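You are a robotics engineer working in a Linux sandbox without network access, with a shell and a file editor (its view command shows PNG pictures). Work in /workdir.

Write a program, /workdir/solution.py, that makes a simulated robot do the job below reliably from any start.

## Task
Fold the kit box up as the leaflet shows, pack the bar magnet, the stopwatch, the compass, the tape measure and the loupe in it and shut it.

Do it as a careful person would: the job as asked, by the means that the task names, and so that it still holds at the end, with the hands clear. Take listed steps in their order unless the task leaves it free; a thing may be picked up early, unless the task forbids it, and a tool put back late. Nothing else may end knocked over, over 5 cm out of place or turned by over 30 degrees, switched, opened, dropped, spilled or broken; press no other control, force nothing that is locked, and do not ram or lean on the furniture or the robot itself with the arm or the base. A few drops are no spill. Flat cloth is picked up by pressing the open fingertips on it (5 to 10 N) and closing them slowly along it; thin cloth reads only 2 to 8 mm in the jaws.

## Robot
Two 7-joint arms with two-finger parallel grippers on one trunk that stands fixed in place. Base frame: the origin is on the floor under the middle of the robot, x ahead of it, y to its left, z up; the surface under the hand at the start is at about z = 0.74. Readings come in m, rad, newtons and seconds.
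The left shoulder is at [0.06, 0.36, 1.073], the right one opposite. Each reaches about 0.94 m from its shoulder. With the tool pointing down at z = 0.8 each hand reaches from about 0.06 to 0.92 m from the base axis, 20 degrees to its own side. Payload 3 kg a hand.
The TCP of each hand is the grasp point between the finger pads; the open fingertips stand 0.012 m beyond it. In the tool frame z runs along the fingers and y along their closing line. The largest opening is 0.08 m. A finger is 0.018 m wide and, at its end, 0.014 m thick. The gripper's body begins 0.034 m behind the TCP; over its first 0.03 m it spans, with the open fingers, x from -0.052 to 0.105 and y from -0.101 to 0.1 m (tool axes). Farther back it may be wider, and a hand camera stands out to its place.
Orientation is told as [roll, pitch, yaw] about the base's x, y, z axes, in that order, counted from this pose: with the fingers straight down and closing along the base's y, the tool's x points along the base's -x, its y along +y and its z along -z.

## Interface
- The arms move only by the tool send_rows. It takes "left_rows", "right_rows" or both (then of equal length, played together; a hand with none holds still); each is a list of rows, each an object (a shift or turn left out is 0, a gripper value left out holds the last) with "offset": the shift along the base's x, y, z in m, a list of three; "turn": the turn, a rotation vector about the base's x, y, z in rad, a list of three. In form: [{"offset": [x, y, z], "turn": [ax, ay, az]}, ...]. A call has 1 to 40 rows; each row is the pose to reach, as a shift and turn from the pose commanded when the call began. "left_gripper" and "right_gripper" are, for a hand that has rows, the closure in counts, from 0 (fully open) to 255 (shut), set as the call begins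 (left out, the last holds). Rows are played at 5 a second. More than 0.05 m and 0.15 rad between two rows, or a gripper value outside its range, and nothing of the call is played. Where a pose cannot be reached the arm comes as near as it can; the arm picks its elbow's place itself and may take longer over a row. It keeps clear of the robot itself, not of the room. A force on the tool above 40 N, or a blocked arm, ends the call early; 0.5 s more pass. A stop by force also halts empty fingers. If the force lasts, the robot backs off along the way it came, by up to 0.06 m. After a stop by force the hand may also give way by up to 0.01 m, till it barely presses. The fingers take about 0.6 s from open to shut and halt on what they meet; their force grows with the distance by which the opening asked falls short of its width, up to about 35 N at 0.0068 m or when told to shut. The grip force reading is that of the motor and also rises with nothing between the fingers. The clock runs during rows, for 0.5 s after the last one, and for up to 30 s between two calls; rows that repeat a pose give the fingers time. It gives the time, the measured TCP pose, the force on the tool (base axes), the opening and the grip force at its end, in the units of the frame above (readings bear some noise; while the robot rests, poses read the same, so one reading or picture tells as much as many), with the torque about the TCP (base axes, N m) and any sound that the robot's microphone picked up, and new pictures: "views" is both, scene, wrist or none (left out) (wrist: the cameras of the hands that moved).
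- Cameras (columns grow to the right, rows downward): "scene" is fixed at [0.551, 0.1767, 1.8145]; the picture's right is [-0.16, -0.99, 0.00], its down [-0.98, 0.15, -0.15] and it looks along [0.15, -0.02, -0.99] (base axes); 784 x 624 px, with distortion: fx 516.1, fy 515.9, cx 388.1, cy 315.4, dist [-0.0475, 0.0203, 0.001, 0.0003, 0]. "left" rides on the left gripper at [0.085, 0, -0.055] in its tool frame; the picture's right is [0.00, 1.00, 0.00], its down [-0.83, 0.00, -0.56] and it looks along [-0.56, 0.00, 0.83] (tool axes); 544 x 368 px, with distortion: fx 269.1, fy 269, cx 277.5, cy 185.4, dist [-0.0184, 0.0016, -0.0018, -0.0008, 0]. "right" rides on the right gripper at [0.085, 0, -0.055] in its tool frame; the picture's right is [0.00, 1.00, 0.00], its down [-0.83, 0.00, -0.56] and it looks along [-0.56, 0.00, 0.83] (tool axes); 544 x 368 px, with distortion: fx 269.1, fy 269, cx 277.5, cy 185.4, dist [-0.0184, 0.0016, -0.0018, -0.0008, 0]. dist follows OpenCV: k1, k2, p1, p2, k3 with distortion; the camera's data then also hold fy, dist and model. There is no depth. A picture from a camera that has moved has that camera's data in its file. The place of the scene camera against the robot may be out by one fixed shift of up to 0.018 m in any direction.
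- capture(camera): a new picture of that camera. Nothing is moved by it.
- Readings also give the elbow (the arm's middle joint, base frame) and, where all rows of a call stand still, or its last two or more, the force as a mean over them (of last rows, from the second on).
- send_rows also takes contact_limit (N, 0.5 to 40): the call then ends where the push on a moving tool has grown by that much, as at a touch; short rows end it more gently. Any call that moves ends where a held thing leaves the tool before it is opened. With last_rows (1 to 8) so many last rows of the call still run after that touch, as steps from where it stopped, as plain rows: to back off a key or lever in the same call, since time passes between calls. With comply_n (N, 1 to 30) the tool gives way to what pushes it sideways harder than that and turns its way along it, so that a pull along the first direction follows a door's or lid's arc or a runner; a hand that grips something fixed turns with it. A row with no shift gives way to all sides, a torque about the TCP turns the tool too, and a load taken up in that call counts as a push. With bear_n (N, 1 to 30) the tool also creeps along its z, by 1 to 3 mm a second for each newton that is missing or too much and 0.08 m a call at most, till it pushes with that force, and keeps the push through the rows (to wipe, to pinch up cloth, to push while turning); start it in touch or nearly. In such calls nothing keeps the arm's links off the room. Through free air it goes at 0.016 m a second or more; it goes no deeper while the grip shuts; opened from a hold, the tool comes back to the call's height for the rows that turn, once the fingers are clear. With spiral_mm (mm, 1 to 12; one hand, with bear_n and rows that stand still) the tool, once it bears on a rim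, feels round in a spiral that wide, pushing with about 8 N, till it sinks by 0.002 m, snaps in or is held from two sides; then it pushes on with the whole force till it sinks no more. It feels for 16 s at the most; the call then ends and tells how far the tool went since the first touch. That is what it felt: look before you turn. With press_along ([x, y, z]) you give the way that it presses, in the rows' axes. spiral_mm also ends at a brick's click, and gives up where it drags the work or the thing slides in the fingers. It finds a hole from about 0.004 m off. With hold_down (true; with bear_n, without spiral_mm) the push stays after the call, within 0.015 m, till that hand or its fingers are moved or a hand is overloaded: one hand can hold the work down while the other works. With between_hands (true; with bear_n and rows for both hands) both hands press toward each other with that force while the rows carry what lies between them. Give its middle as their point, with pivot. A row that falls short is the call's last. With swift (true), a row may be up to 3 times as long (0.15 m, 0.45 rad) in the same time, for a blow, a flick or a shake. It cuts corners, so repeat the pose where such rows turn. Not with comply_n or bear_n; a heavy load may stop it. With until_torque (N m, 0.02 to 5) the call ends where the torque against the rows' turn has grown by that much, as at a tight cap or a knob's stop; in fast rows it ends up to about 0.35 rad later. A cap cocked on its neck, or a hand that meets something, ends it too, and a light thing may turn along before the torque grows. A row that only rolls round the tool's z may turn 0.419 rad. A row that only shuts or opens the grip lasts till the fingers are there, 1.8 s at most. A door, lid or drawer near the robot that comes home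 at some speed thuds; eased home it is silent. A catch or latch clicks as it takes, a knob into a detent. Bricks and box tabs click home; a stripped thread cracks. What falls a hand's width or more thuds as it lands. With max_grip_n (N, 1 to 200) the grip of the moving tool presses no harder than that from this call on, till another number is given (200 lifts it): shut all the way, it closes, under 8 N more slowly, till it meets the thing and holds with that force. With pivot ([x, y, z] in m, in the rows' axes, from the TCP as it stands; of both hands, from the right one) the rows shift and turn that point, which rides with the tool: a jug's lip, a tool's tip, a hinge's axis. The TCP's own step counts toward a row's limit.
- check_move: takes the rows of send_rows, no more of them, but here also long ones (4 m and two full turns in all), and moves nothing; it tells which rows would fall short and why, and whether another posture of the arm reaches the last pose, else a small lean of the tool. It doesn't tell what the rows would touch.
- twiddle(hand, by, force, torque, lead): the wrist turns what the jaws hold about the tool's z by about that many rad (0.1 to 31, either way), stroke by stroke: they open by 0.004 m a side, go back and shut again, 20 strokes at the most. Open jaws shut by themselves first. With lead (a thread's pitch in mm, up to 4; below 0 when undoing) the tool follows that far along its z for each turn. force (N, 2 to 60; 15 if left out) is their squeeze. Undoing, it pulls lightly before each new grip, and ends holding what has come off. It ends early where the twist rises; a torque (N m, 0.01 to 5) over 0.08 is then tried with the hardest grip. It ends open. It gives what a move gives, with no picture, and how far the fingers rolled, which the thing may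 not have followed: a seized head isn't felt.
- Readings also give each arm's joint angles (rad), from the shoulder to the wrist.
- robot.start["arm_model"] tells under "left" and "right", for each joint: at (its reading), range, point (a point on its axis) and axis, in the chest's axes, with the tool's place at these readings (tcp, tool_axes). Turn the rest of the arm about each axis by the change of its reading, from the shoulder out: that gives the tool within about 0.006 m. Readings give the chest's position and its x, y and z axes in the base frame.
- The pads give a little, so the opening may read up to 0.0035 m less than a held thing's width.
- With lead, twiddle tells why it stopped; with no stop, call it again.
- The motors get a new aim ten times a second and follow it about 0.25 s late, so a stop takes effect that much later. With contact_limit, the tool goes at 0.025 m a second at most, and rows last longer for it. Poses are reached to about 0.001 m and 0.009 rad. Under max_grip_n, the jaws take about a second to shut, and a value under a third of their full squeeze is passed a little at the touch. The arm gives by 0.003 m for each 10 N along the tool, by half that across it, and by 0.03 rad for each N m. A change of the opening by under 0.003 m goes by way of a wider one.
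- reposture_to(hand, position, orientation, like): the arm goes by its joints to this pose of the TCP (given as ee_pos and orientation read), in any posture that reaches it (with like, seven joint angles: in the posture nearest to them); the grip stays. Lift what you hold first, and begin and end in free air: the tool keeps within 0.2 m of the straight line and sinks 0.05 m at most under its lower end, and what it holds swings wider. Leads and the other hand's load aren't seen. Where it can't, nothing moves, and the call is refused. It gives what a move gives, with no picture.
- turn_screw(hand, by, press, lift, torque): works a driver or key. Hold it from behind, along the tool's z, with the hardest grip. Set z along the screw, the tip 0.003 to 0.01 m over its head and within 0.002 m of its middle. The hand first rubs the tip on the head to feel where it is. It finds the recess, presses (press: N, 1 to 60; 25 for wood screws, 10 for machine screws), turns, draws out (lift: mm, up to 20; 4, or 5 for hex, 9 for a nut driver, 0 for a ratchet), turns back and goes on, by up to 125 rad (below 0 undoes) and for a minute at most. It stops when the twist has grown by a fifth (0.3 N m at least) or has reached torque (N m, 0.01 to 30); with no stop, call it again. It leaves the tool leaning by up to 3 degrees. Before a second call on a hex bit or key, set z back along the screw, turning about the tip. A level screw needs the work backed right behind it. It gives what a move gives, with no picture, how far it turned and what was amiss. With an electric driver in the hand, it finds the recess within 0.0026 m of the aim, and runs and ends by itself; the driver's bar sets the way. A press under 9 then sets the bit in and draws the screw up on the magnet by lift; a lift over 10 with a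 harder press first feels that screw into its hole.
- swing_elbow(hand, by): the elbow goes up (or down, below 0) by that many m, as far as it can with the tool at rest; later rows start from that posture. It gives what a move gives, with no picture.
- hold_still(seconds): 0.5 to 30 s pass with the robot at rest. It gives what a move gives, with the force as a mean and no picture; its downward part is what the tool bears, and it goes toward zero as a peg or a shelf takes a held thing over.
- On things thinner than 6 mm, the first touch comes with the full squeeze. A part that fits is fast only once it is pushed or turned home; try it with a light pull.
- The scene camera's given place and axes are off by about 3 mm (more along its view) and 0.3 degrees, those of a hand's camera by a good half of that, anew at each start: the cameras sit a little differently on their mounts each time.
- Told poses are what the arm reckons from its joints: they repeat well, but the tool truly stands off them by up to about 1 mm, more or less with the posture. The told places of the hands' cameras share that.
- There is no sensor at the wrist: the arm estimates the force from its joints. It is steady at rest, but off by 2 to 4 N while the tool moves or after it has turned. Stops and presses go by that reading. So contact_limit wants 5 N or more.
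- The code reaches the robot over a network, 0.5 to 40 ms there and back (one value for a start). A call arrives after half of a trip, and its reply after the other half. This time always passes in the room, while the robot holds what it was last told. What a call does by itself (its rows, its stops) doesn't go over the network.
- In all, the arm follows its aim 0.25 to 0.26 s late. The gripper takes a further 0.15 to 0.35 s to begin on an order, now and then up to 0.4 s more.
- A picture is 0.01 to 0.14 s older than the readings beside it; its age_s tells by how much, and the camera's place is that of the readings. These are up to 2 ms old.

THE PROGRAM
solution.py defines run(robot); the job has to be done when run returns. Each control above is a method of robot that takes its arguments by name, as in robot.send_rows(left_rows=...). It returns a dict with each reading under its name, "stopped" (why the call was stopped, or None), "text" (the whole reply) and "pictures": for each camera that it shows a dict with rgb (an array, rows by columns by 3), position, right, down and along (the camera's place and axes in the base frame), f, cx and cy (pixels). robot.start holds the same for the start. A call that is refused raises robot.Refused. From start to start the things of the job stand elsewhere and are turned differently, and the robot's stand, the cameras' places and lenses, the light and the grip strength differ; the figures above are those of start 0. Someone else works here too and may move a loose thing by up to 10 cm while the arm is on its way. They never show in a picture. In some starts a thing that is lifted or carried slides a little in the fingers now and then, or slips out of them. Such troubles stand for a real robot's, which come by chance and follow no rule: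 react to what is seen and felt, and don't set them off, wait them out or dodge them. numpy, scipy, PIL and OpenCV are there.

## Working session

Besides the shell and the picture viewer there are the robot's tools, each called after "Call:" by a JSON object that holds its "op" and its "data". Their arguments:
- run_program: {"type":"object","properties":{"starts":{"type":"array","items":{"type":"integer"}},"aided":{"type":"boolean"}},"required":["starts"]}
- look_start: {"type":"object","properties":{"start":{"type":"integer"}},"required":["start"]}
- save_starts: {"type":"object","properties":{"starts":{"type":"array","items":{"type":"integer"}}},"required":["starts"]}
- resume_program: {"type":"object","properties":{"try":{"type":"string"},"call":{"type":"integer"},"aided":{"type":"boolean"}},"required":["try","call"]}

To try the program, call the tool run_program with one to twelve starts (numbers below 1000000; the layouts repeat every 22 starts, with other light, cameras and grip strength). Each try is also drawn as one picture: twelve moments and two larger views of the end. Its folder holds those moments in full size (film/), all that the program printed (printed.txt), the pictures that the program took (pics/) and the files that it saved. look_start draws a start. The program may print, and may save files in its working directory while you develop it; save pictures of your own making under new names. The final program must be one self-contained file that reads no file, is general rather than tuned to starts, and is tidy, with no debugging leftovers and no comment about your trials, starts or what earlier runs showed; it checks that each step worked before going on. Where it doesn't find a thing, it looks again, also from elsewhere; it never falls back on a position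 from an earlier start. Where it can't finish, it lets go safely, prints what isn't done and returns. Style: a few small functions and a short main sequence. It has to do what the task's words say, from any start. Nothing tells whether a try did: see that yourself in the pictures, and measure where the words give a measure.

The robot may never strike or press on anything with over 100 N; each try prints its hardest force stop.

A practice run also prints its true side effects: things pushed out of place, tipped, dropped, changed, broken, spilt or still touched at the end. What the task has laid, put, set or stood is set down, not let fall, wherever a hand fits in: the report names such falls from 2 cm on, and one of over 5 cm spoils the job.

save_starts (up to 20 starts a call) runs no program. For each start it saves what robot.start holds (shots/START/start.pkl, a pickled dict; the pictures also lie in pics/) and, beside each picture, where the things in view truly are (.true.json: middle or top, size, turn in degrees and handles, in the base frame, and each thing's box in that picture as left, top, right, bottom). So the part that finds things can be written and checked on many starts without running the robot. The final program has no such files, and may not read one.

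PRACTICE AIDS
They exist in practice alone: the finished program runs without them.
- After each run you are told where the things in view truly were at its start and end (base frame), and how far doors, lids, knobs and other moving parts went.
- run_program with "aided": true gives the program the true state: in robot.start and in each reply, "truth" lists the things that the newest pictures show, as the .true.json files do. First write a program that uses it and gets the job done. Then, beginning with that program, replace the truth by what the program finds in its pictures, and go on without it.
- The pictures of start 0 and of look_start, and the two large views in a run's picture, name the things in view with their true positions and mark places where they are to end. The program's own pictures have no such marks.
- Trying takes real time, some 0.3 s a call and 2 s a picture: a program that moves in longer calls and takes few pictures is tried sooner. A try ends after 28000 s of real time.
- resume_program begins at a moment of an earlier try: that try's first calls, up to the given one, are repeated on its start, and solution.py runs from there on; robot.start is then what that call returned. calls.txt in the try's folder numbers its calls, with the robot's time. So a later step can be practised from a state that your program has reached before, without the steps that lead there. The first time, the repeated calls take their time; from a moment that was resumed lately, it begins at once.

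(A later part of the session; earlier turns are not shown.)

```bash
cd /workdir && ls -la . src tmp | head -120
```

```text
.:
total 104
drwxr-xr-x  8 agent agent  4096 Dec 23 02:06 .
drwxr-xr-x 22 root  root   4096 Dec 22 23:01 ..
-rw-r--r--  1 agent agent  5035 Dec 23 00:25 dev.py
-rw-r--r--  1 agent agent  1345 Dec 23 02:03 e1.py
-rw-r--r--  1 agent agent  1149 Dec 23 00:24 kin.py
-rw-r--r--  1 agent agent  1248 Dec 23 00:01 lib.py
-rw-r--r--  1 agent agent   963 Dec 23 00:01 mot.py
drwxr-xr-x  2 agent agent  4096 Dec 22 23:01 pics
drwxr-xr-x 42 agent agent  4096 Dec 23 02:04 runs
-rw-r--r--  1 agent agent   935 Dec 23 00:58 sheet.py
drwxr-xr-x 24 agent agent  4096 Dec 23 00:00 shots
-rw-r--r--  1 agent agent 18789 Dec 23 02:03 solution.py
drwxr-xr-x  2 agent agent  4096 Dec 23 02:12 src
-rw-r--r--  1 agent agent 12409 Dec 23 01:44 st.py
drwxr-xr-x  3 agent agent  4096 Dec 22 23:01 start0
drwxr-xr-x  2 agent agent  4096 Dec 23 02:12 tmp

src:
total 28
drwxr-xr-x 2 agent agent 4096 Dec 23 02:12 .
drwxr-xr-x 8 agent agent 4096 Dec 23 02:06 ..
-rw-r--r-- 1 agent agent 1274 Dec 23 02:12 a_head.py
-rw-r--r-- 1 agent agent 3260 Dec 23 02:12 b_model.py
-rw-r--r-- 1 agent agent 8810 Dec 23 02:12 c_see.py

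tmp:
total 10108
drwxr-xr-x 2 agent agent    4096 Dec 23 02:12 .
drwxr-xr-x 8 agent agent    4096 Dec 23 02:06 ..
-rw-r--r-- 1 agent agent  463167 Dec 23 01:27 a.png
-rw-r--r-- 1 agent agent    1643 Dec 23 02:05 col.py
-rw-r--r-- 1 agent agent    1727 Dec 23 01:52 e_shut.py
-rw-r--r-- 1 agent agent    1301 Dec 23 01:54 edge.py
-rw-r--r-- 1 agent agent     418 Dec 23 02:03 l1.txt
-rw-r--r-- 1 agent agent     417 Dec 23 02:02 l2.txt
-rw-r--r-- 1 agent agent    2032 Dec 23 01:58 layout.py
-rw-r--r-- 1 agent agent 2394952 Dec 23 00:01 m0.png
-rw-r--r-- 1 agent agent 2490645 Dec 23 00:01 m1.png
-rw-r--r-- 1 agent agent 2406759 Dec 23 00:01 m2.png
-rw-r--r-- 1 agent agent 1613493 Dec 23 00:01 m3.png
-rw-r--r-- 1 agent agent    1362 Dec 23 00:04 ortho.py
-rw-r--r-- 1 agent agent     131 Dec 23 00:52 reach.py
-rw-r--r-- 1 agent agent  912845 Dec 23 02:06 s.png
-rw-r--r-- 1 agent agent     932 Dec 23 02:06 t1.py
-rw-r--r-- 1 agent agent     875 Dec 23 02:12 t2.py
-rw-r--r-- 1 agent agent     542 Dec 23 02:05 tr.py
-rw-r--r-- 1 agent agent     861 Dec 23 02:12 vt.py
```

```bash
cd /workdir && cat src/a_head.py src/b_model.py src/c_see.py
```

```text
"""Fold the kit box, pack the five things in it and shut it.

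Lengths are in mm and angles in degrees. The room frame is the base frame lowered onto
the table top. The box frame has its origin in the middle of the box's floor, with X away
from the robot and Y toward the front wall, which lies on the robot's left.
"""
from collections import namedtuple

import cv2
import numpy as np
from scipy.spatial.transform import Rotation

TABLE_Z = 740
HANDS = ('left', 'right')
SIDE = {'left': 1, 'right': -1}
X, Y, Z = np.eye(3)
ROOM = np.zeros(3)


class Trouble(Exception):
    """A step did not work."""


def vec(*parts):
    return np.array(parts, float)


def turn(axis, angle):
    return cv2.Rodrigues(axis * np.radians(angle))[0]


def ray(angle, zero=X, quarter=Y):
    """The direction that lies at this angle from `zero` toward `quarter`."""
    return zero * np.cos(np.radians(angle)) + quarter * np.sin(np.radians(angle))


def wrap(angle, period):
    return (angle + period / 2) % period - period / 2


def place(frame, points):
    """Points of a frame (x, y, yaw) on the table, in the room."""
    return points @ turn(Z, frame[2]).T + vec(frame[0], frame[1], 0)


def unplace(frame, points):
    return (points - vec(frame[0], frame[1], 0)) @ turn(Z, frame[2])


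# ---------------------------------------------------------------- the box and the things

def make_panels():
    """name: (parent, a point of its crease, direction away from it, corners) on the flat blank."""
    def strip(*edge):
        return list(edge) + [(-x, y) for x, y in edge[::-1]]

    panels = {
        'floor': (None, (0, 0), Y, strip((86.6, -81.5), (86.6, 81.5))),
        'front': ('floor', (0, 81.5), Y, strip((88, 81.5), (88, 132.5))),
        'top': ('front', (0, 132.5), Y, strip((86, 132.5), (86, 139.4))),
        'inner': ('top', (0, 139.4), Y, strip((85, 139.4), (82, 188.5))),
        'back': ('floor', (0, -81.5), -Y, strip((88, -81.5), (88, -132.8))),
        'lid': ('back', (0, -132.8), -Y, strip((82, -132.8), (82, -285.6))),
        'flap': ('lid', (0, -285.6), -Y, strip((77, -285.6), (66, -329)))}
    wing = [(8, 0), (16, 17), (26, 26), (38, 34), (55, 42), (130, 42), (146, 0)]
    side = [(86.6, -78.3), (138.2, -78.3), (138.2, 78.3), (86.6, 78.3)]
    ear = [(89.5, 78.3), (136.3, 78.3), (136.3, 117), (127, 136.5), (89.5, 136.5)]
    for s, end in ((1, 'far'), (-1, 'near')):
        panels[end + ' wing'] = ('lid', (s * 82, 0), s * X, [(s * (82 + h), -132.8 - a) for a, h in wing])
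        panels[end + ' side'] = ('floor', (s * 86.6, 0), s * X, [(s * x, y) for x, y in side])
        for t, which in ((1, 'front'), (-1, 'back')):
            panels[f'{end} {which} ear'] = (end + ' side', (0, t * 78.3), t * Y, [(s * x, t * y) for x, y in ear])
    return {name: (parent, vec(*crease, 1.5), np.cross(out, Z), np.c_[corners, [1.5] * len(corners)])
            for name, (parent, crease, out, corners) in panels.items()}


PANELS = make_panels()


def box_faces(frame, folds):
    """(corners, normal) of each panel in the room, with the creases folded by `folds`."""
    moves, faces = {None: (turn(Z, frame[2]), vec(frame[0], frame[1], 0))}, {}
    for name, (parent, crease, axis, corners) in PANELS.items():
        R, shift = moves[parent]
        fold = turn(axis, folds.get(name, 0))
        R, shift = moves[name] = R @ fold, shift + R @ (crease - fold @ crease)
        faces[name] = corners @ R.T + shift, R[:, 2]
    return faces


# tint: None for a thing known by its white dial. width: between the jaws. period: the turn
# after which it offers the same grip. slot: (X, Y, direction of the jaws) in the box.
Thing = namedtuple('Thing', 'tint width length height period slot')
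THINGS = {
    'bar magnet': Thing((0.99, -0.06), 18, 72, 16, 180, (-48, -36, 31)),
    'stopwatch': Thing(None, 50, 50, 17, 180, (6, -5, 82)),
    'compass': Thing(None, 45, 45, 17, 15, (52, 23, 97)),
    'tape measure': Thing((0.25, -1.24), 48, 48, 18, 15, (-33, 37, 17)),
    'loupe': Thing((-0.5, -0.34), 34, 34, 22, 90, (41, -51, 1))}


def outline(name, spot, floor=0, inset=0):
    """Corners round the foot and the top of a thing at spot = (x, y, direction of the jaws)."""
    thing = THINGS[name]
    if name in ('bar magnet', 'loupe'):
        ring = [vec(i * thing.width, j * thing.length, 0) / 2 for i in (-1, 1) for j in (-1, 1)]
    else:
        ring = [ray(a) * (thing.width / 2 - inset) for a in range(0, 360, 15)]
    return place(spot, np.array([p + (floor + z) * Z for z in (0, thing.height) for p in ring]))


# ---------------------------------------------------------------- seeing

RIM = 6                         # width of the table's wooden rim
CARD_TINT = (0.20, -0.26)       # log(red / green) and log(blue / green), against the grey table
FINGER = np.array([(x, y, z) for z, w, out in ((2, 12, 58), (-46, 16, 74)) for x in (-w, w) for y in (35, out)])


class View:
    """An undistorted hand-camera picture, with its colours taken against the table's grey."""

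    def __init__(self, picture, pose, mount):
        lens = np.array([[picture['f'], 0, picture['cx']], [0, picture['fy'], picture['cy']], [0, 0, 1]])
        tip, R = pose
        self.eye = vec(*picture['position']) * 1000 - TABLE_Z * Z + R @ mount
        self.matrix = lens @ np.array([picture[k] for k in ('right', 'down', 'along')])
        rgb = cv2.undistort(picture['rgb'].astype(np.float32) + 5, lens, vec(*picture['dist']))
        clear = (rgb.min(2) >= 5).astype(np.uint8)
        for s in (1, -1):
            cv2.fillConvexPoly(clear, cv2.convexHull(self.pixels(tip + FINGER * (1, s, 1) @ R.T).astype(np.int32)), 0)
        self.clear = cv2.erode(clear, np.ones((5, 5))) > 0
        log = np.log(cv2.GaussianBlur(rgb, (0, 0), 0.8) + 1e-3)
        colour = np.dstack([log[..., 0] - log[..., 1], log[..., 2] - log[..., 1], log[..., 1]])
        rows, cols = np.indices(clear.shape)
        rays = np.dstack([cols, rows, np.ones(clear.shape)]) @ np.linalg.inv(self.matrix).T
        self.ground = self.eye + rays * (self.eye[2] / np.maximum(-rays[..., 2:], 1e-3))
        seen = colour[self.clear & (np.linalg.norm(self.ground - self.eye, axis=2) < 3 * self.eye[2])]
        warmth = seen[:, 0] - seen[:, 1]
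        self.colour = colour - np.median(seen[warmth < np.percentile(warmth, 12) + 0.2], axis=0)

    def pixels(self, points):
        p = (points - self.eye) @ self.matrix.T
        return p[..., :2] / np.maximum(p[..., 2:], 1)

    def like(self, tint, deeper=1.0):
        """From 1 where a pixel has this tint, or one up to `deeper` times as strong, down to -1."""
        tint = vec(*tint)
        strength = np.clip(self.colour[..., :2] @ tint / (tint @ tint), 1, deeper)
        off = np.linalg.norm(self.colour[..., :2] - strength[..., None] * tint, axis=2) / np.linalg.norm(tint)
        return (np.clip(2 - 4 * off, -1, 1) * self.clear).astype(np.float32)

    def card(self, edge):
        """Card against the table, in light or shade; against the wooden floor, in full light only."""
        lit = np.minimum(self.like(CARD_TINT), np.clip(4 + 10 * self.colour[..., 2], -1, 1))
        return np.where(self.ground[..., 0] > edge + RIM + 4, self.like(CARD_TINT, 1.6), lit * 0.4 * self.clear).astype(np.float32)

    def white(self):
        """Colourless and brighter than its surroundings."""
        light = self.colour[..., 2]
        around = cv2.medianBlur(np.clip(128 + 80 * light, 0, 255).astype(np.uint8), 151) / 80 - 1.6
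        grey = 3 - 16 * np.linalg.norm(self.colour[..., :2], axis=2)
        white = np.clip(np.minimum(10 * (light - around) - 2.3, grey), -1, 1) * self.clear
        return cv2.morphologyEx(white.astype(np.float32), cv2.MORPH_CLOSE, np.ones((3, 3)))

    def sample(self, layer, points):
        """The values of a layer of the picture at these points; 0 where they are out of sight."""
        where = self.pixels(points).astype(np.float32)
        return cv2.remap(layer.astype(np.float32), where[..., 0], where[..., 1], cv2.INTER_LINEAR)

    def cover(self, shapes):
        """The pixels that these convex shapes cover."""
        mask = np.zeros(self.clear.shape, np.uint8)
        for corners in shapes:
            cv2.fillConvexPoly(mask, cv2.convexHull((self.pixels(corners) * 16).astype(np.int32)), 1, shift=4)
        return mask


def climb(score, start, steps):
    """The best of `score` near `start`, by trying ever smaller steps."""
    now, best = vec(*start), score(start)
    for size in (8, 4, 2, 1, 0.5):
        better = True
        while better:
            better = False
            for step in np.r_[np.diag(steps), -np.diag(steps)] * size:
                while (value := score(now + step)) > best:
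                    now, best, better = now + step, value, True
    return now, best


def box_cover(view, frame, folds):
    faces = box_faces(frame, folds).values()
    return view.cover([corners + 1.5 * normal * np.sign(normal @ (view.eye - corners[0])) for corners, normal in faces])


def fit_box(views, edge, frame, folds, free=()):
    """Lay the box's outline on the card in the views: its frame, its folds and how well it fits.

    The `free` creases are measured too; where the views cannot tell, they stay as given.
    """
    cards = [view.card(edge) for view in views]
    given = vec(*(folds.get(name, 0) for name in free))

    def covers(guess):
        return [box_cover(view, guess[:3], {**folds, **dict(zip(free, guess[3:]))}) for view in views]

    def score(guess):
        return sum(card.ravel() @ mask.ravel() for card, mask in zip(cards, covers(guess))) - np.abs(guess[3:] - given).sum()

    guess, _ = climb(lambda at: score(np.r_[at, given]), frame, [1, 1, 0.3])
    guess = np.r_[guess, given]
    for i in range(3, len(guess)):
        guess = max([guess] + [np.r_[guess[:i], angle, guess[i + 1:]] for angle in range(0, 100, 10)], key=score)
    guess, best = climb(score, guess, [1, 1, 0.3] + [2] * len(free))
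    full = sum(np.abs(card).ravel() @ mask.ravel() for card, mask in zip(cards, covers(guess)))
    return guess[:3], {**folds, **dict(zip(free, guess[3:]))}, best / max(full, 5000)


def find_box(views, edge, folds):
    """The frame in which the box fits best, searched for all over the table."""
    starts = [vec(edge + 170, y, yaw) for y in (-100, 50, 200) for yaw in (-40, 0, 40)]
    frame, _, fit = max((fit_box(views, edge, start, folds) for start in starts), key=lambda found: found[2])
    return frame, fit


def find_edge(views):
    """x of the table's front edge: its wooden rim ends where the grey top begins."""
    xs = np.arange(450, 650, 0.5)
    points = np.stack(np.meshgrid(xs, np.arange(-450, 450, 5.0), [0.0], indexing='ij'), -1)[:, :, 0]
    warm = sum(view.sample(view.clear & (view.colour[..., 0] - view.colour[..., 1] > 0.25), points) for view in views)
    seen = sum(view.sample(view.clear, points) for view in views)
    wood = xs[(warm.sum(1) > 0.8 * seen.sum(1)) & (seen.sum(1) > 60)]
    if not len(wood):
        raise Trouble("the table's edge is not in sight")
    return wood.max() - RIM


def find_thing(view, name, frame):
    """(how well it fits, spot) of each likely place of the thing in the view."""
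    thing = THINGS[name]
    layer = view.like(thing.tint, 1.3) if thing.tint else view.white()
    _, _, stats, middles = cv2.connectedComponentsWithStats((layer > 0).astype(np.uint8))
    for (*_, area), (col, row) in zip(stats[1:], middles[1:]):
        sight = view.ground[int(row), int(col)] - view.eye
        start = view.eye + sight * (1 - thing.height / view.eye[2])
        floor = 3 * in_box(frame, start)

        def cover(spot):
            corners = outline(name, spot, floor, inset=0 if thing.tint else 3)
            return view.cover([corners if thing.tint else corners[24:] - Z])

        size = cover(vec(*start[:2], 0)).sum()
        if area < 60 or not 0.25 * size < area < 1.6 * size or abs(start[1]) > 560 or not 500 < start[0] < 1080:
            continue
        turns = range(0, thing.period, 30) if name in ('bar magnet', 'loupe') else [0]
        spot, best = max((climb(lambda at: layer.ravel() @ cover(at).ravel(), vec(*start[:2], a), [1, 1, 2 * (len(turns) > 1)])
                          for a in turns), key=lambda found: found[1])
        mask = cover(spot)
        halo = cv2.dilate(mask, np.ones((3, 3)), iterations=int(np.sqrt(size) / 5)) - cv2.dilate(mask, np.ones((5, 5)))
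        fit = best / size - (layer[halo > 0] > 0).mean()
        if thing.tint is None:
            dial = np.array([[place(spot, r * ray(a) + (floor + 16) * Z) for r in range(5, 26)] for a in range(0, 360, 3)])
            brass = (view.sample(view.colour[..., 1], dial[:, 14:]).min(1) < -0.45).mean() > 0.5
            if brass != (name == 'compass'):
                continue
            spot[2] = 3 * view.sample(view.colour[..., 0], dial[:, :12]).mean(1).argmax() + 90
        yield fit, spot


def in_box(frame, point):
    return bool(np.all(np.abs(unplace(frame, vec(*point[:2], 0))) < 76))


def find_things(views, frame, names=THINGS):
    """name: spot of each of these things that the views show."""
    spots = {}
    for name in names:
        found = [pair for view in views for pair in find_thing(view, name, frame) if pair[0] > 0.3]
        if found:
            spots[name] = max(found, key=lambda pair: pair[0])[1]
    return spots
```

```bash
cd /workdir && cat dev.py && cat st.py
```

```text
import numpy as np, cv2
from scipy.spatial.transform import Rotation as Rot
np.set_printoptions(precision=1, suppress=True, linewidth=200)
R0 = np.diag([-1., 1., -1.])
TABLE=0.74
HANDS=('left','right')
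def ori2R(o): return Rot.from_euler('xyz', o).as_matrix() @ R0
def rot(axis,deg):
    a=np.array({'x':(1,0,0),'y':(0,1,0),'z':(0,0,1)}[axis] if isinstance(axis,str) else axis,float)
    return Rot.from_rotvec(a/np.linalg.norm(a)*np.radians(deg)).as_matrix()
def tool(yaw=0,rx=0,ry=0):
    """down, turned by yaw; then tipped: rx>0 points the fingers to +Y, ry>0 points them to -X"""
    return rot('y',ry)@rot('x',rx)@rot('z',yaw)@R0
SHORT={'kit box right side':'nS','kit box left side':'fS','kit box right front ear':'nFE','kit box left front ear':'fFE','kit box right back ear':'nBE','kit box left back ear':'fBE','kit box front wall':'FW','kit box wall top':'WT','kit box inner wall':'IW','kit box back wall':'BW','kit box lid':'LID','kit box right lid wing':'nW','kit box left lid wing':'fW','kit box lid flap':'FL'}
class Rig:
    """poses: (fingertip point in box frame mm, tool axes in box frame)"""
    def __init__(s, robot):
        s.r=robot; s.last=robot.start; s.cmd={}; s.dirty={}; s.n=0
        for h in HANDS: s.sync(h)
        s.o=np.array([0.7,0.05,TABLE]); s.B=np.eye(3); s.T={}
    def sync(s,h):
        R=ori2R(s.last[h+'_orientation']); F=np.array(s.last[h+'_wrist_force'],float)
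        if np.linalg.norm(F)<4: F*=0
        s.cmd[h]=(np.array(s.last[h+'_ee_pos'],float)-R@((R.T@F)*[1.5e-4,1.5e-4,3e-4]),R)
    def world(s,pose):
        p,R=pose; R=s.B@R
        return s.o+s.B@np.array(p,float)/1000-0.012*R[:,2],R
    def local(s,p,R): return s.B.T@(p+0.012*R[:,2]-s.o)*1000,s.B.T@R
    def tip(s,h): return s.local(np.array(s.last[h+'_ee_pos']),ori2R(s.last[h+'_orientation']))[0]
    def aim(s,h): return s.local(*s.cmd[h])
    def force(s,h): return s.B.T@np.array(s.last[h+'_wrist_force'])
    def move(s,left=None,right=None,step=40,astep=7.5,say=None,**kw):
        paths={h:[s.cmd[h]]+[s.world(q) for q in (P if isinstance(P,list) else [P])] for h,P in (('left',left),('right',right)) if P is not None}
        L=max(len(P) for P in paths.values())
        for P in paths.values(): P+= [P[-1]]*(L-len(P))
        seq={h:[] for h in paths}
        for i in range(1,L):
            rv={h:Rot.from_matrix(P[i][1]@P[i-1][1].T).as_rotvec() for h,P in paths.items()}
            n=max(1,max(int(np.ceil(max(np.linalg.norm(P[i][0]-P[i-1][0])*1000/step,np.degrees(np.linalg.norm(rv[h]))/astep)-1e-6)) for h,P in paths.items()))
            for h,P in paths.items():
                for k in range(1,n+1): seq[h].append((P[i-1][0]+(P[i][0]-P[i-1][0])*k/n,Rot.from_rotvec(rv[h]*k/n).as_matrix()@P[i-1][1]))
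        N=len(next(iter(seq.values())))
        if 'press_along' in kw: kw['press_along']=list(s.B@np.array(kw['press_along'],float))
        for a in range(0,N,40):
            rows={h+'_rows':[{'offset':[float(v) for v in p-s.cmd[h][0]],'turn':[float(v) for v in Rot.from_matrix(R@s.cmd[h][1].T).as_rotvec()]} for p,R in q[a:a+40]] for h,q in seq.items()}
            o=s.last=s.r.send_rows(**rows,**kw); s.n+=1
            odd=[l for l in o['text'].split('\n') if not l.startswith(('time','left_','right_','chest','left joints','right joints','stops so far','truth','hardest press'))]
            bad=o['stopped'] or any('reach' in l or 'short' in l for l in odd)
            for h,q in seq.items():
                if bad or 'bear_n' in kw or 'comply_n' in kw: s.sync(h); s.dirty[h]=not o['stopped']
                elif s.dirty.get(h) and np.linalg.norm(s.force(h))<3: s.sync(h); s.dirty[h]=False
                else: s.cmd[h]=q[a:a+40][-1]
            odd=[l for l in odd if "as much as was asked" not in l]
            if odd: print('  !',s.n,say,[l[:230] for l in odd])
            if bad: break
        if say: s.say(say,list(paths))
        return not bad
    def say(s,say,hands=HANDS):
        print(f"{s.n} {say}:",' | '.join(f"{h[0]} {s.tip(h)} F{s.force(h)} g{s.last[h+'_finger_gap']*1000:.1f} e{s.last[h+'_elbow'][1]:.2f}" for h in hands))
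    def truth(s,cams=('scene',),set_frame=False,say=''):
        T={}
        for c in cams:
            o=s.r.capture(camera=c) if c else s.last; s.n+=bool(c)
            tr=o.get('truth') or []
            for t in (tr['things'] if isinstance(tr,dict) else tr): T[t['name']]=t
        s.T=T; b=T.get('kit box')
        if b:
            yaw=b['yaw']%360-180
            far=T.get('kit box back wall'); 
            for n in ('kit box lid flap','kit box lid'):
                if n in T and abs(T[n]['pivot'][2]-0.741)<0.004 and abs(T[n]['now'])<10:
                    d=np.array(b['centre'])-T[n]['pivot']; yaw=np.degrees(np.arctan2(-d[0],d[1])); break
            if set_frame: s.o=np.array([b['centre'][0],b['centre'][1],TABLE]); s.B=rot('z',yaw)
            print(f"   T {say} box {b['centre']} yaw {yaw:.1f} tilt {b['tilt']}",' '.join(f"{v}={T[k]['now']:.0f}" for k,v in SHORT.items() if k in T and abs(T[k]['now'])>0.5))
        return T
EDGE=0.520
DOWN=(0,0,-1)
def V(*a): return np.array(a,float)
def press(g,h,pose,force,z0=9,**kw):
    p,R=pose; p=np.array(p,float)
    g.move(**{h:[(np.r_[p[:2],z0+25],R),(np.r_[p[:2],z0+6],R),(np.r_[p[:2],z0],R)]})
    g.move(**{h:(np.r_[p[:2],z0-10],R)},contact_limit=5,step=0.8)
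    g.move(**{h:[g.aim(h)]*6},bear_n=force,press_along=DOWN,**kw)
def lift(g,h,dz=30):
    p,R=g.aim(h); g.move(**{h:[(p+(0,0,k),R) for k in (2,5,10,dz,dz,dz)]})
    g.cmd[h]=(np.array(g.last[h+'_ee_pos']),ori2R(g.last[h+'_orientation'])); g.dirty[h]=False
def counts(gap): return int(round(255*(1-gap/80)))
def pad(H,out,L,phi,R,gap=80,s=12,off=0,up=V(0,0,1)):
    """pad of the outer finger on the outside of a panel: hinge H, flat direction out, length L"""
    ph=np.radians(phi); u=out*np.cos(ph)+up*np.sin(ph); n=out*np.sin(ph)-up*np.cos(ph)
    d=-R[:,2]; c=R[:,1]*-np.sign(R[:,1]@out)
    e=H+L*u+1.5*n
    e=e-s*(d if u@c<0 else u)
    return (e+c*(gap/2-off),R)
def drag_to(g,goal,yaw=0):
    g.move(right=(V(0,-60,120),tool(90,rx=10)))
    for i in range(5):
        now=np.degrees(np.arctan2(g.B[1,0],g.B[0,0]))
        d=g.B.T@(np.r_[goal,TABLE]-g.o)*1000; Q=rot('z',yaw-now)
        print('err',d,yaw-now)
        if np.linalg.norm(d)<3 and abs(yaw-now)<1: return
        press(g,'right',((0,-60,0),tool(90,rx=10)),15)
        p,R=g.aim('right')
        g.move(right=(Q@p+d*1.05,Q@R),step=10,astep=2,bear_n=15,press_along=DOWN)
        lift(g,'right'); g.truth(('scene','left'),set_frame=True)
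X,Y,Z=np.eye(3)
def sweep(g,h,H,out,L,R,a0,a1,off=-2,step=5,**kw):
    n=int(abs(a1-a0)/5)+1
    return g.move(**{h:[pad(H,out,L,a,R,off=off) for a in np.linspace(a0,a1,n)]},step=step,**kw)
RFAR=tool(-90,rx=-10,ry=22); RNEAR=tool(-90,rx=-10,ry=-20)
def far_side(g):
    e=(EDGE-g.o[0])*1000
    Rr=tool(90,rx=16); Rl=RFAR
    H=V(86.6,35,2.5)
    g.move(right=(V(e+24,-55,40),Rr),right_gripper=0,left=(pad(H,X,51.6,0,Rl,off=12)[0]+(0,0,120),Rl),left_gripper=0)
    press(g,'right',((e+24,-55,0),Rr),12)
    p,R=g.aim('right'); piv=V(e,-55,0); Q=rot('y',-9)
    g.move(right=(piv+Q@(p-piv),Q@R),astep=1,bear_n=12,press_along=DOWN,hold_down=True,say='rock'); g.truth()
    c=Rl[:,1]*-np.sign(Rl[0,1])
    g.move(left=[(V(147,35,40)+40*c,Rl),(V(147,35,6)+40*c,Rl),(V(127,35,6)+40*c,Rl)],step=8,say='under')
    p,R=g.aim('right'); Q=rot('y',10)
    g.move(right=[(piv+Q@(p-piv),Q@R)]*4,astep=1,bear_n=22,press_along=DOWN,hold_down=True,say='back'); g.truth()
    for a0,a1 in ((20,45),(50,80)):
        sweep(g,'left',H,X,51.6,Rl,a0,a1,say=f'at{a1}'); g.truth()
    sweep(g,'left',H,X,51.6,Rl,75,35,off=4,step=10)
    lift(g,'right',70); g.truth(set_frame=True)
def both_sides(g):
    Rr=tool(0,rx=0,ry=4)
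    g.move(right=(V(0,-102,75),Rr),say='turned')
    press(g,'right',((0,-102,0),Rr),22,hold_down=True)
    H=V(86.6,35,2.5)
    sweep(g,'left',H,X,51.6,RFAR,40,135,say='far'); g.truth()
    g.r.hold_still(seconds=5)
    sweep(g,'left',H,X,51.6,RFAR,130,70,off=3,step=10); lift(g,'left',70); g.truth()
    H=V(-86.6,35,2.5); p,R=pad(H,-X,51.6,0,RNEAR,off=8,s=16)
    g.move(left=[(V(p[0],p[1],110),R)],say='near over')
    g.move(left=[(p+(0,0,30),R),(p,R)],step=15,say='near under')
    sweep(g,'left',H,-X,51.6,RNEAR,0,135,say='near'); g.truth()
    g.r.hold_still(seconds=5)
    sweep(g,'left',H,-X,51.6,RNEAR,130,70,off=3,step=10); lift(g,'left',70); g.truth(('scene','left'),True)
def ear(g,h,sx,sy,gap=19):
    def corner(psi,z=20,r=47):
        a=np.radians(psi); R=tool(-90*sy,rx=-8*sy,ry=sx*np.interp(psi,(25,70),(18,0)))
        c=V(sx*(91+1.5*np.cos(a)-r*np.sin(a)),sy*(78.3+1.5*np.sin(a)+r*np.cos(a)),z)
        return (c+9*R[:,0]-28*R[:,1]*np.sign(sx*R[0,1]),R)
    R=tool(-90*sy,rx=-8*sy)
    P=lambda x,y,z=24:(V(sx*x,sy*y,z),R)
    g.move(**{h:[corner(-18,z=100)],h+'_gripper':counts(56)})
    g.move(**{h:[corner(-18)]},step=25)
    g.move(**{h:[corner(a) for a in range(-10,101,10)]+[corner(100)]*4},step=7)
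    g.move(**{h:[P(30,108),P(45,130),P(84,130)]},step=20)
    g.move(**{h:[P(84,70),P(78,50)]},step=7)
    g.move(**{h:[P(78,50)]*22,h+'_gripper':counts(gap)})
    g.move(**{h:[P(80,50)]*3,h+'_gripper':counts(56)})
    g.move(**{h:[P(84,70),P(84,92),P(84,92,100)]},step=15); g.truth()
def ears(g):
    for sx in (-1,1): ear(g,'left',sx,1)
    lift(g,'right',90); g.truth(('scene','left'),True)
    R=tool(-90,rx=-10)
    g.move(left=(V(0,163,100),R),left_gripper=0,right=(V(0,-160,100),tool(90,rx=8)))
    press(g,'left',((0,163,0),R),25,hold_down=True)
    for sx in (-1,1): ear(g,'right',sx,-1)
    lift(g,'left',90); g.truth(('scene','left'),True)
def grip_wall(g,h='right',sx=-1,y=-45):
    R=tool(90,rx=10)
    g.move(**{h:[(V(sx*92,y,100),R)],h+'_gripper':counts(50)})
    g.move(**{h:[(V(sx*92,y,26),R),(V(sx*86.6,y,26),R)]},step=25)
    g.move(**{h:[(V(sx*86.6,y,26),R)]*3,h+'_gripper':255},say='wall')
def front(g):
    grip_wall(g)
    R=tool(0,rx=-20); H=V(-71,81.5,2.5)
    p,_=pad(H,Y,106,0,R,off=9,s=16)
    g.move(left=[(V(p[0],p[1],100),R)],left_gripper=0)
    g.move(left=[(p+(0,0,30),R),(p,R)],step=15,say='under')
    for a0,a1 in ((0,30),(35,60),(65,100)):
        sweep(g,'left',H,Y,106,R,a0,a1,step=10,say=f'at{a1}'); g.truth()
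    g.r.hold_still(seconds=2)
    sweep(g,'left',H,Y,106,R,95,55,off=3,step=15); lift(g,'left',50); g.truth()
def inner(g,x=40):
    def P(y,z,lean=20,gap=40):
        R=tool(0,rx=-lean); return (V(x,y,z)+R[:,1]*(gap/2+7),R)
    arc=lambda c,r,a:(c[0]+r*np.cos(np.radians(a)),c[1]+r*np.sin(np.radians(a)))
    g.move(left=[P(175,140),P(175,60)],left_gripper=counts(40))
    g.move(left=[P(*arc((81.5,2.5),92,a)) for a in range(40,91,10)],step=10,say='up'); g.truth()
    for A in ((100,115,130),(140,150,160,170)):
        g.move(left=[P(*arc((77,55),39,a)) for a in A],step=6,say=f'over{A[-1]}',views='both'); g.truth((None,))
    g.move(right=[g.aim('right')]*3,right_gripper=counts(50)); lift(g,'right',90)
    g.move(right=(V(-40,-220,120),tool(90)))
    for y,z,lean in ((39,45,14),(40,33,6),(41,22,0)):
        g.move(left=P(y,z,lean),step=4,astep=3,say=f'z{z}',views='both'); g.truth((None,))
    for gap in (28,18,0):
        g.move(left=[(V(x,83-max(gap,10)/2,22),tool(0))]*5,left_gripper=counts(gap),say=f'gap{gap}',views='both'); g.truth((None,))
    g.move(left=[g.aim('left')]*3,left_gripper=counts(40),views='both'); g.truth((None,))
    lift(g,'left',130); g.truth(('scene','left'),True)
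RHOLD=tool(90,rx=-36)
def rock(g,h,piv,deg,force,**kw):
    p,R=g.aim(h); Q=rot('y',deg)
    g.move(**{h:[(piv+Q@(p-piv),Q@R)]*(4 if deg>0 else 1)},astep=1,bear_n=force,press_along=DOWN,hold_down=True,**kw)
def wings(g,top=145):
    e=(EDGE-g.o[0])*1000; yh=-172; ys=-250
    Rf=tool(90,rx=14,ry=22); Rn=tool(90,rx=14,ry=-20); H=V(82,ys,2.5)
    g.move(right=(pad(H,X,42,0,Rf,off=12)[0]+(0,0,130),Rf),right_gripper=0)
    g.move(left=(V(e+24,-60,150),RHOLD),left_gripper=0); g.move(left=(V(e+24,yh,90),RHOLD),say='over')
    press(g,'left',((e+24,yh,0),RHOLD),12,z0=13)
    piv=V(e,yh,0); rock(g,'left',piv,-10,12,say='rock'); g.truth()
    c=Rf[:,1]*-np.sign(Rf[0,1])
    g.move(right=[(V(132,ys,40)+40*c,Rf),(V(132,ys,6)+40*c,Rf),(V(112,ys,6)+40*c,Rf)],step=8,say='under')
    rock(g,'left',piv,11,22,say='back'); g.truth()
    sweep(g,'right',H,X,42,Rf,25,top,say='far'); g.truth(('right',))
    g.r.hold_still(seconds=5)
    sweep(g,'right',H,X,42,Rf,top-5,75,off=3,step=10); lift(g,'right',70)
    lift(g,'left',12); g.truth(('scene','right'),True)
    g.move(left=[(V(5,yh,22),RHOLD)]*3,left_gripper=counts(50))
    press(g,'left',((5,yh,0),RHOLD),25,z0=13,hold_down=True)
    H=V(-82,ys,2.5); p,R=pad(H,-X,42,0,Rn,off=8,s=16)
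    g.move(right=[(V(20,ys-40,110),tool(90,rx=14)),(V(p[0],p[1],110),R)])
    g.move(right=[(p+(0,0,30),R),(p,R)],step=15,say='near under')
    sweep(g,'right',H,-X,42,Rn,0,top,say='near'); g.truth(('right',))
    g.r.hold_still(seconds=5)
    sweep(g,'right',H,-X,42,Rn,top-5,75,off=3,step=10); lift(g,'right',70); g.truth(('scene','right'),True)
def side_face(H,out,L,phi,R,finger,gap=80,s=12,off=0,up=V(0,0,1)):
    """flank of one finger (the one towards `finger`) on the outside of a panel"""
    ph=np.radians(phi); u=out*np.cos(ph)+up*np.sin(ph); n=out*np.sin(ph)-up*np.cos(ph)
    d=-R[:,2]; c=R[:,0]*-np.sign(R[:,0]@out)
    e=H+L*u+1.5*n-s*(d if u@c<0 else u)
    return (e-c*(9+off)-R[:,1]*np.sign(R[:,1]@finger)*(gap/2+7),R)
RFL=tool(90,rx=24)
def flap(g,top=140):
    H=V(-61,-285.6,2.5); P=lambda a,**k: side_face(H,-Y,43.4,a,RFL,X,**k)
    p,R=P(0,off=8,s=16)
    g.move(right=[(V(p[0],-270,110),R),(V(p[0],p[1],90),R)])
    g.move(right=[(p+(0,0,30),R),(p,R)],step=15,say='flap under')
    g.move(right=[P(a,off=-2) for a in range(0,top+1,5)],step=5,say='flap'); g.truth(('right',))
    g.r.hold_still(seconds=5)
    g.move(right=[P(a,off=4) for a in range(top-5,59,-10)],step=10); lift(g,'right',40); lift(g,'left',70); g.truth(('scene','right'),True)
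def grip_front(g,x=30):
    R=tool(0)
    g.move(left=[(V(x,-20,130),tool(45,rx=-15)),(V(x,78,100),R)],left_gripper=counts(40))
    g.move(left=[(V(x,78,30),R)],step=25)
    g.move(left=[(V(x,78,30),R)]*3,left_gripper=255,say='front held')
def raise_lid(g):
    H=V(-66,-81.5,2.5); P=lambda a,**k: side_face(H,-Y,205,a,RFL,X,**k)
    p,R=P(0,off=16,s=20)
    g.move(right=[(V(p[0],p[1],70),R),(p,R)],step=20,say='lid under')
    for a0,a1 in ((0,20),(23,50),(53,83)):
        g.move(right=[P(a,off=-1,s=18) for a in range(a0,a1+1,2)],step=10,say=f'lid {a1}'); g.truth(('scene','left'))
# name: closing direction in the item's own frame (None = round), width, place in the box, closing direction there
ITEMS={'stopwatch':(0,50,(36,-33),-45),'loupe':(0,34,(-42,-38),45),'compass':(None,45,(-39,26),-45),'tape measure':(None,48,(39,26),45),'bar magnet':(90,18,(0,14),0)}
def wrap(a,period=180): return (a+period/2)%period-period/2
def to_box(g,p): return g.B.T@(np.array([p[0],p[1],TABLE])-g.o)*1000
def pick(g,h,p,R,width,z=5):
    g.move(**{h:[(p+(0,0,110),R)],h+'_gripper':counts(min(80,width+30))})
    g.move(**{h:[(p+(0,0,30),R),(p+(0,0,z+6),R),(p+(0,0,z),R)]},step=30)
    g.move(**{h:[(p+(0,0,z),R)]*6,h+'_gripper':255},max_grip_n=20,say='picked')
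    g.move(**{h:[(p+(0,0,z+10),R),(p+(0,0,110),R)]},step=25)
def put(g,h,p,R,width,z):
    g.move(**{h:[(p+(0,0,110),R)]},step=30)
    g.move(**{h:[(p+(0,0,z+15),R),(p+(0,0,z+5),R),(p+(0,0,z),R)]},step=25,say='put')
    g.move(**{h:[(p+(0,0,z),R)]*4,h+'_gripper':counts(width+7)},max_grip_n=200)
    g.move(**{h:[(p+(0,0,z+10),R),(p+(0,0,110),R)]},step=25)
def pack(g):
    T=dict(g.truth(('scene','left','right')))
    byaw=np.degrees(np.arctan2(g.B[1,0],g.B[0,0]))
    for name,(own,width,place,there) in ITEMS.items():
        t=T[name]; p=to_box(g,t['centre']); h='left' if t['centre'][1]>0 else 'right'; s=1 if h=='left' else -1
        yaw=0 if own is None else wrap(t['yaw']-byaw+own-90,90 if name=='loupe' else 180)
        g.move(**{h:[(g.aim(h)[0]*(1,1,0)+(0,0,230),g.aim(h)[1]),(V(80,s*300,230),tool(yaw))]})
        if np.hypot(t['centre'][0]-0.06,t['centre'][1]-s*0.36)>0.785:
            R=tool(yaw+180*(abs(yaw)<30)*-s,ry=-22); pick(g,h,p,R,width,z=7); p=p-(130,0,0)*V(1,1,1)+(0,-s*40,0); put(g,h,p,R,width,7.5)
        pick(g,h,p,tool(yaw),width)
        end=yaw+wrap(there-90-yaw)
        g.move(**{h:[(p+(0,0,230 if s<0 else 110),tool(yaw)),(V(*place,230 if s<0 else 110),tool(end))]},step=35)
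        put(g,h,V(*place,0),tool(end),width,11)
        g.move(**{h:[(V(*place,230),tool(end)),(V(40,s*300,230),tool(end))]})
    T=g.truth(('scene',),True)
    print({n:to_box(g,T[n]['centre'])[:2] for n in ITEMS if n in T})
def lid_pose(a,bw=90,x=0,off=-1):
    """rear pad on the lid, whose direction is a; back wall at bw"""
    R=tool(0,rx=np.interp(a,(55,110,150,160,168,180),(30,0,-12,-14,-9,0)))
    s=np.interp(a,(110,135,150,156,161,180),(16,30,44,50,74,79))
    H=V(x,-81.5-51.3*np.cos(np.radians(bw)),2.5+51.3*np.sin(np.radians(bw)))
    return pad(H,-Y,152.8,a,R,s=s,off=off)
def shut(g):
    p,R=lid_pose(30,30,off=20)
    g.move(left=(V(40,235,70),tool(-75,rx=-20)),right=[(p+(0,0,120),R),(p,R)],right_gripper=0)
    g.move(right=[lid_pose(a+10,a) for a in range(25,91,5)],step=20); g.truth(('left',))
    a0=100
    for a1 in (140,156,161,165,170,180):
        g.move(right=[lid_pose(a) for a in np.arange(a0+1,a1+0.1,1 if a1>150 else 3)]+[lid_pose(a1)],step=6,say=f'lid {a1}'); g.truth(('left','right')); a0=a1
        if g.force('right')[2]>15: break
```

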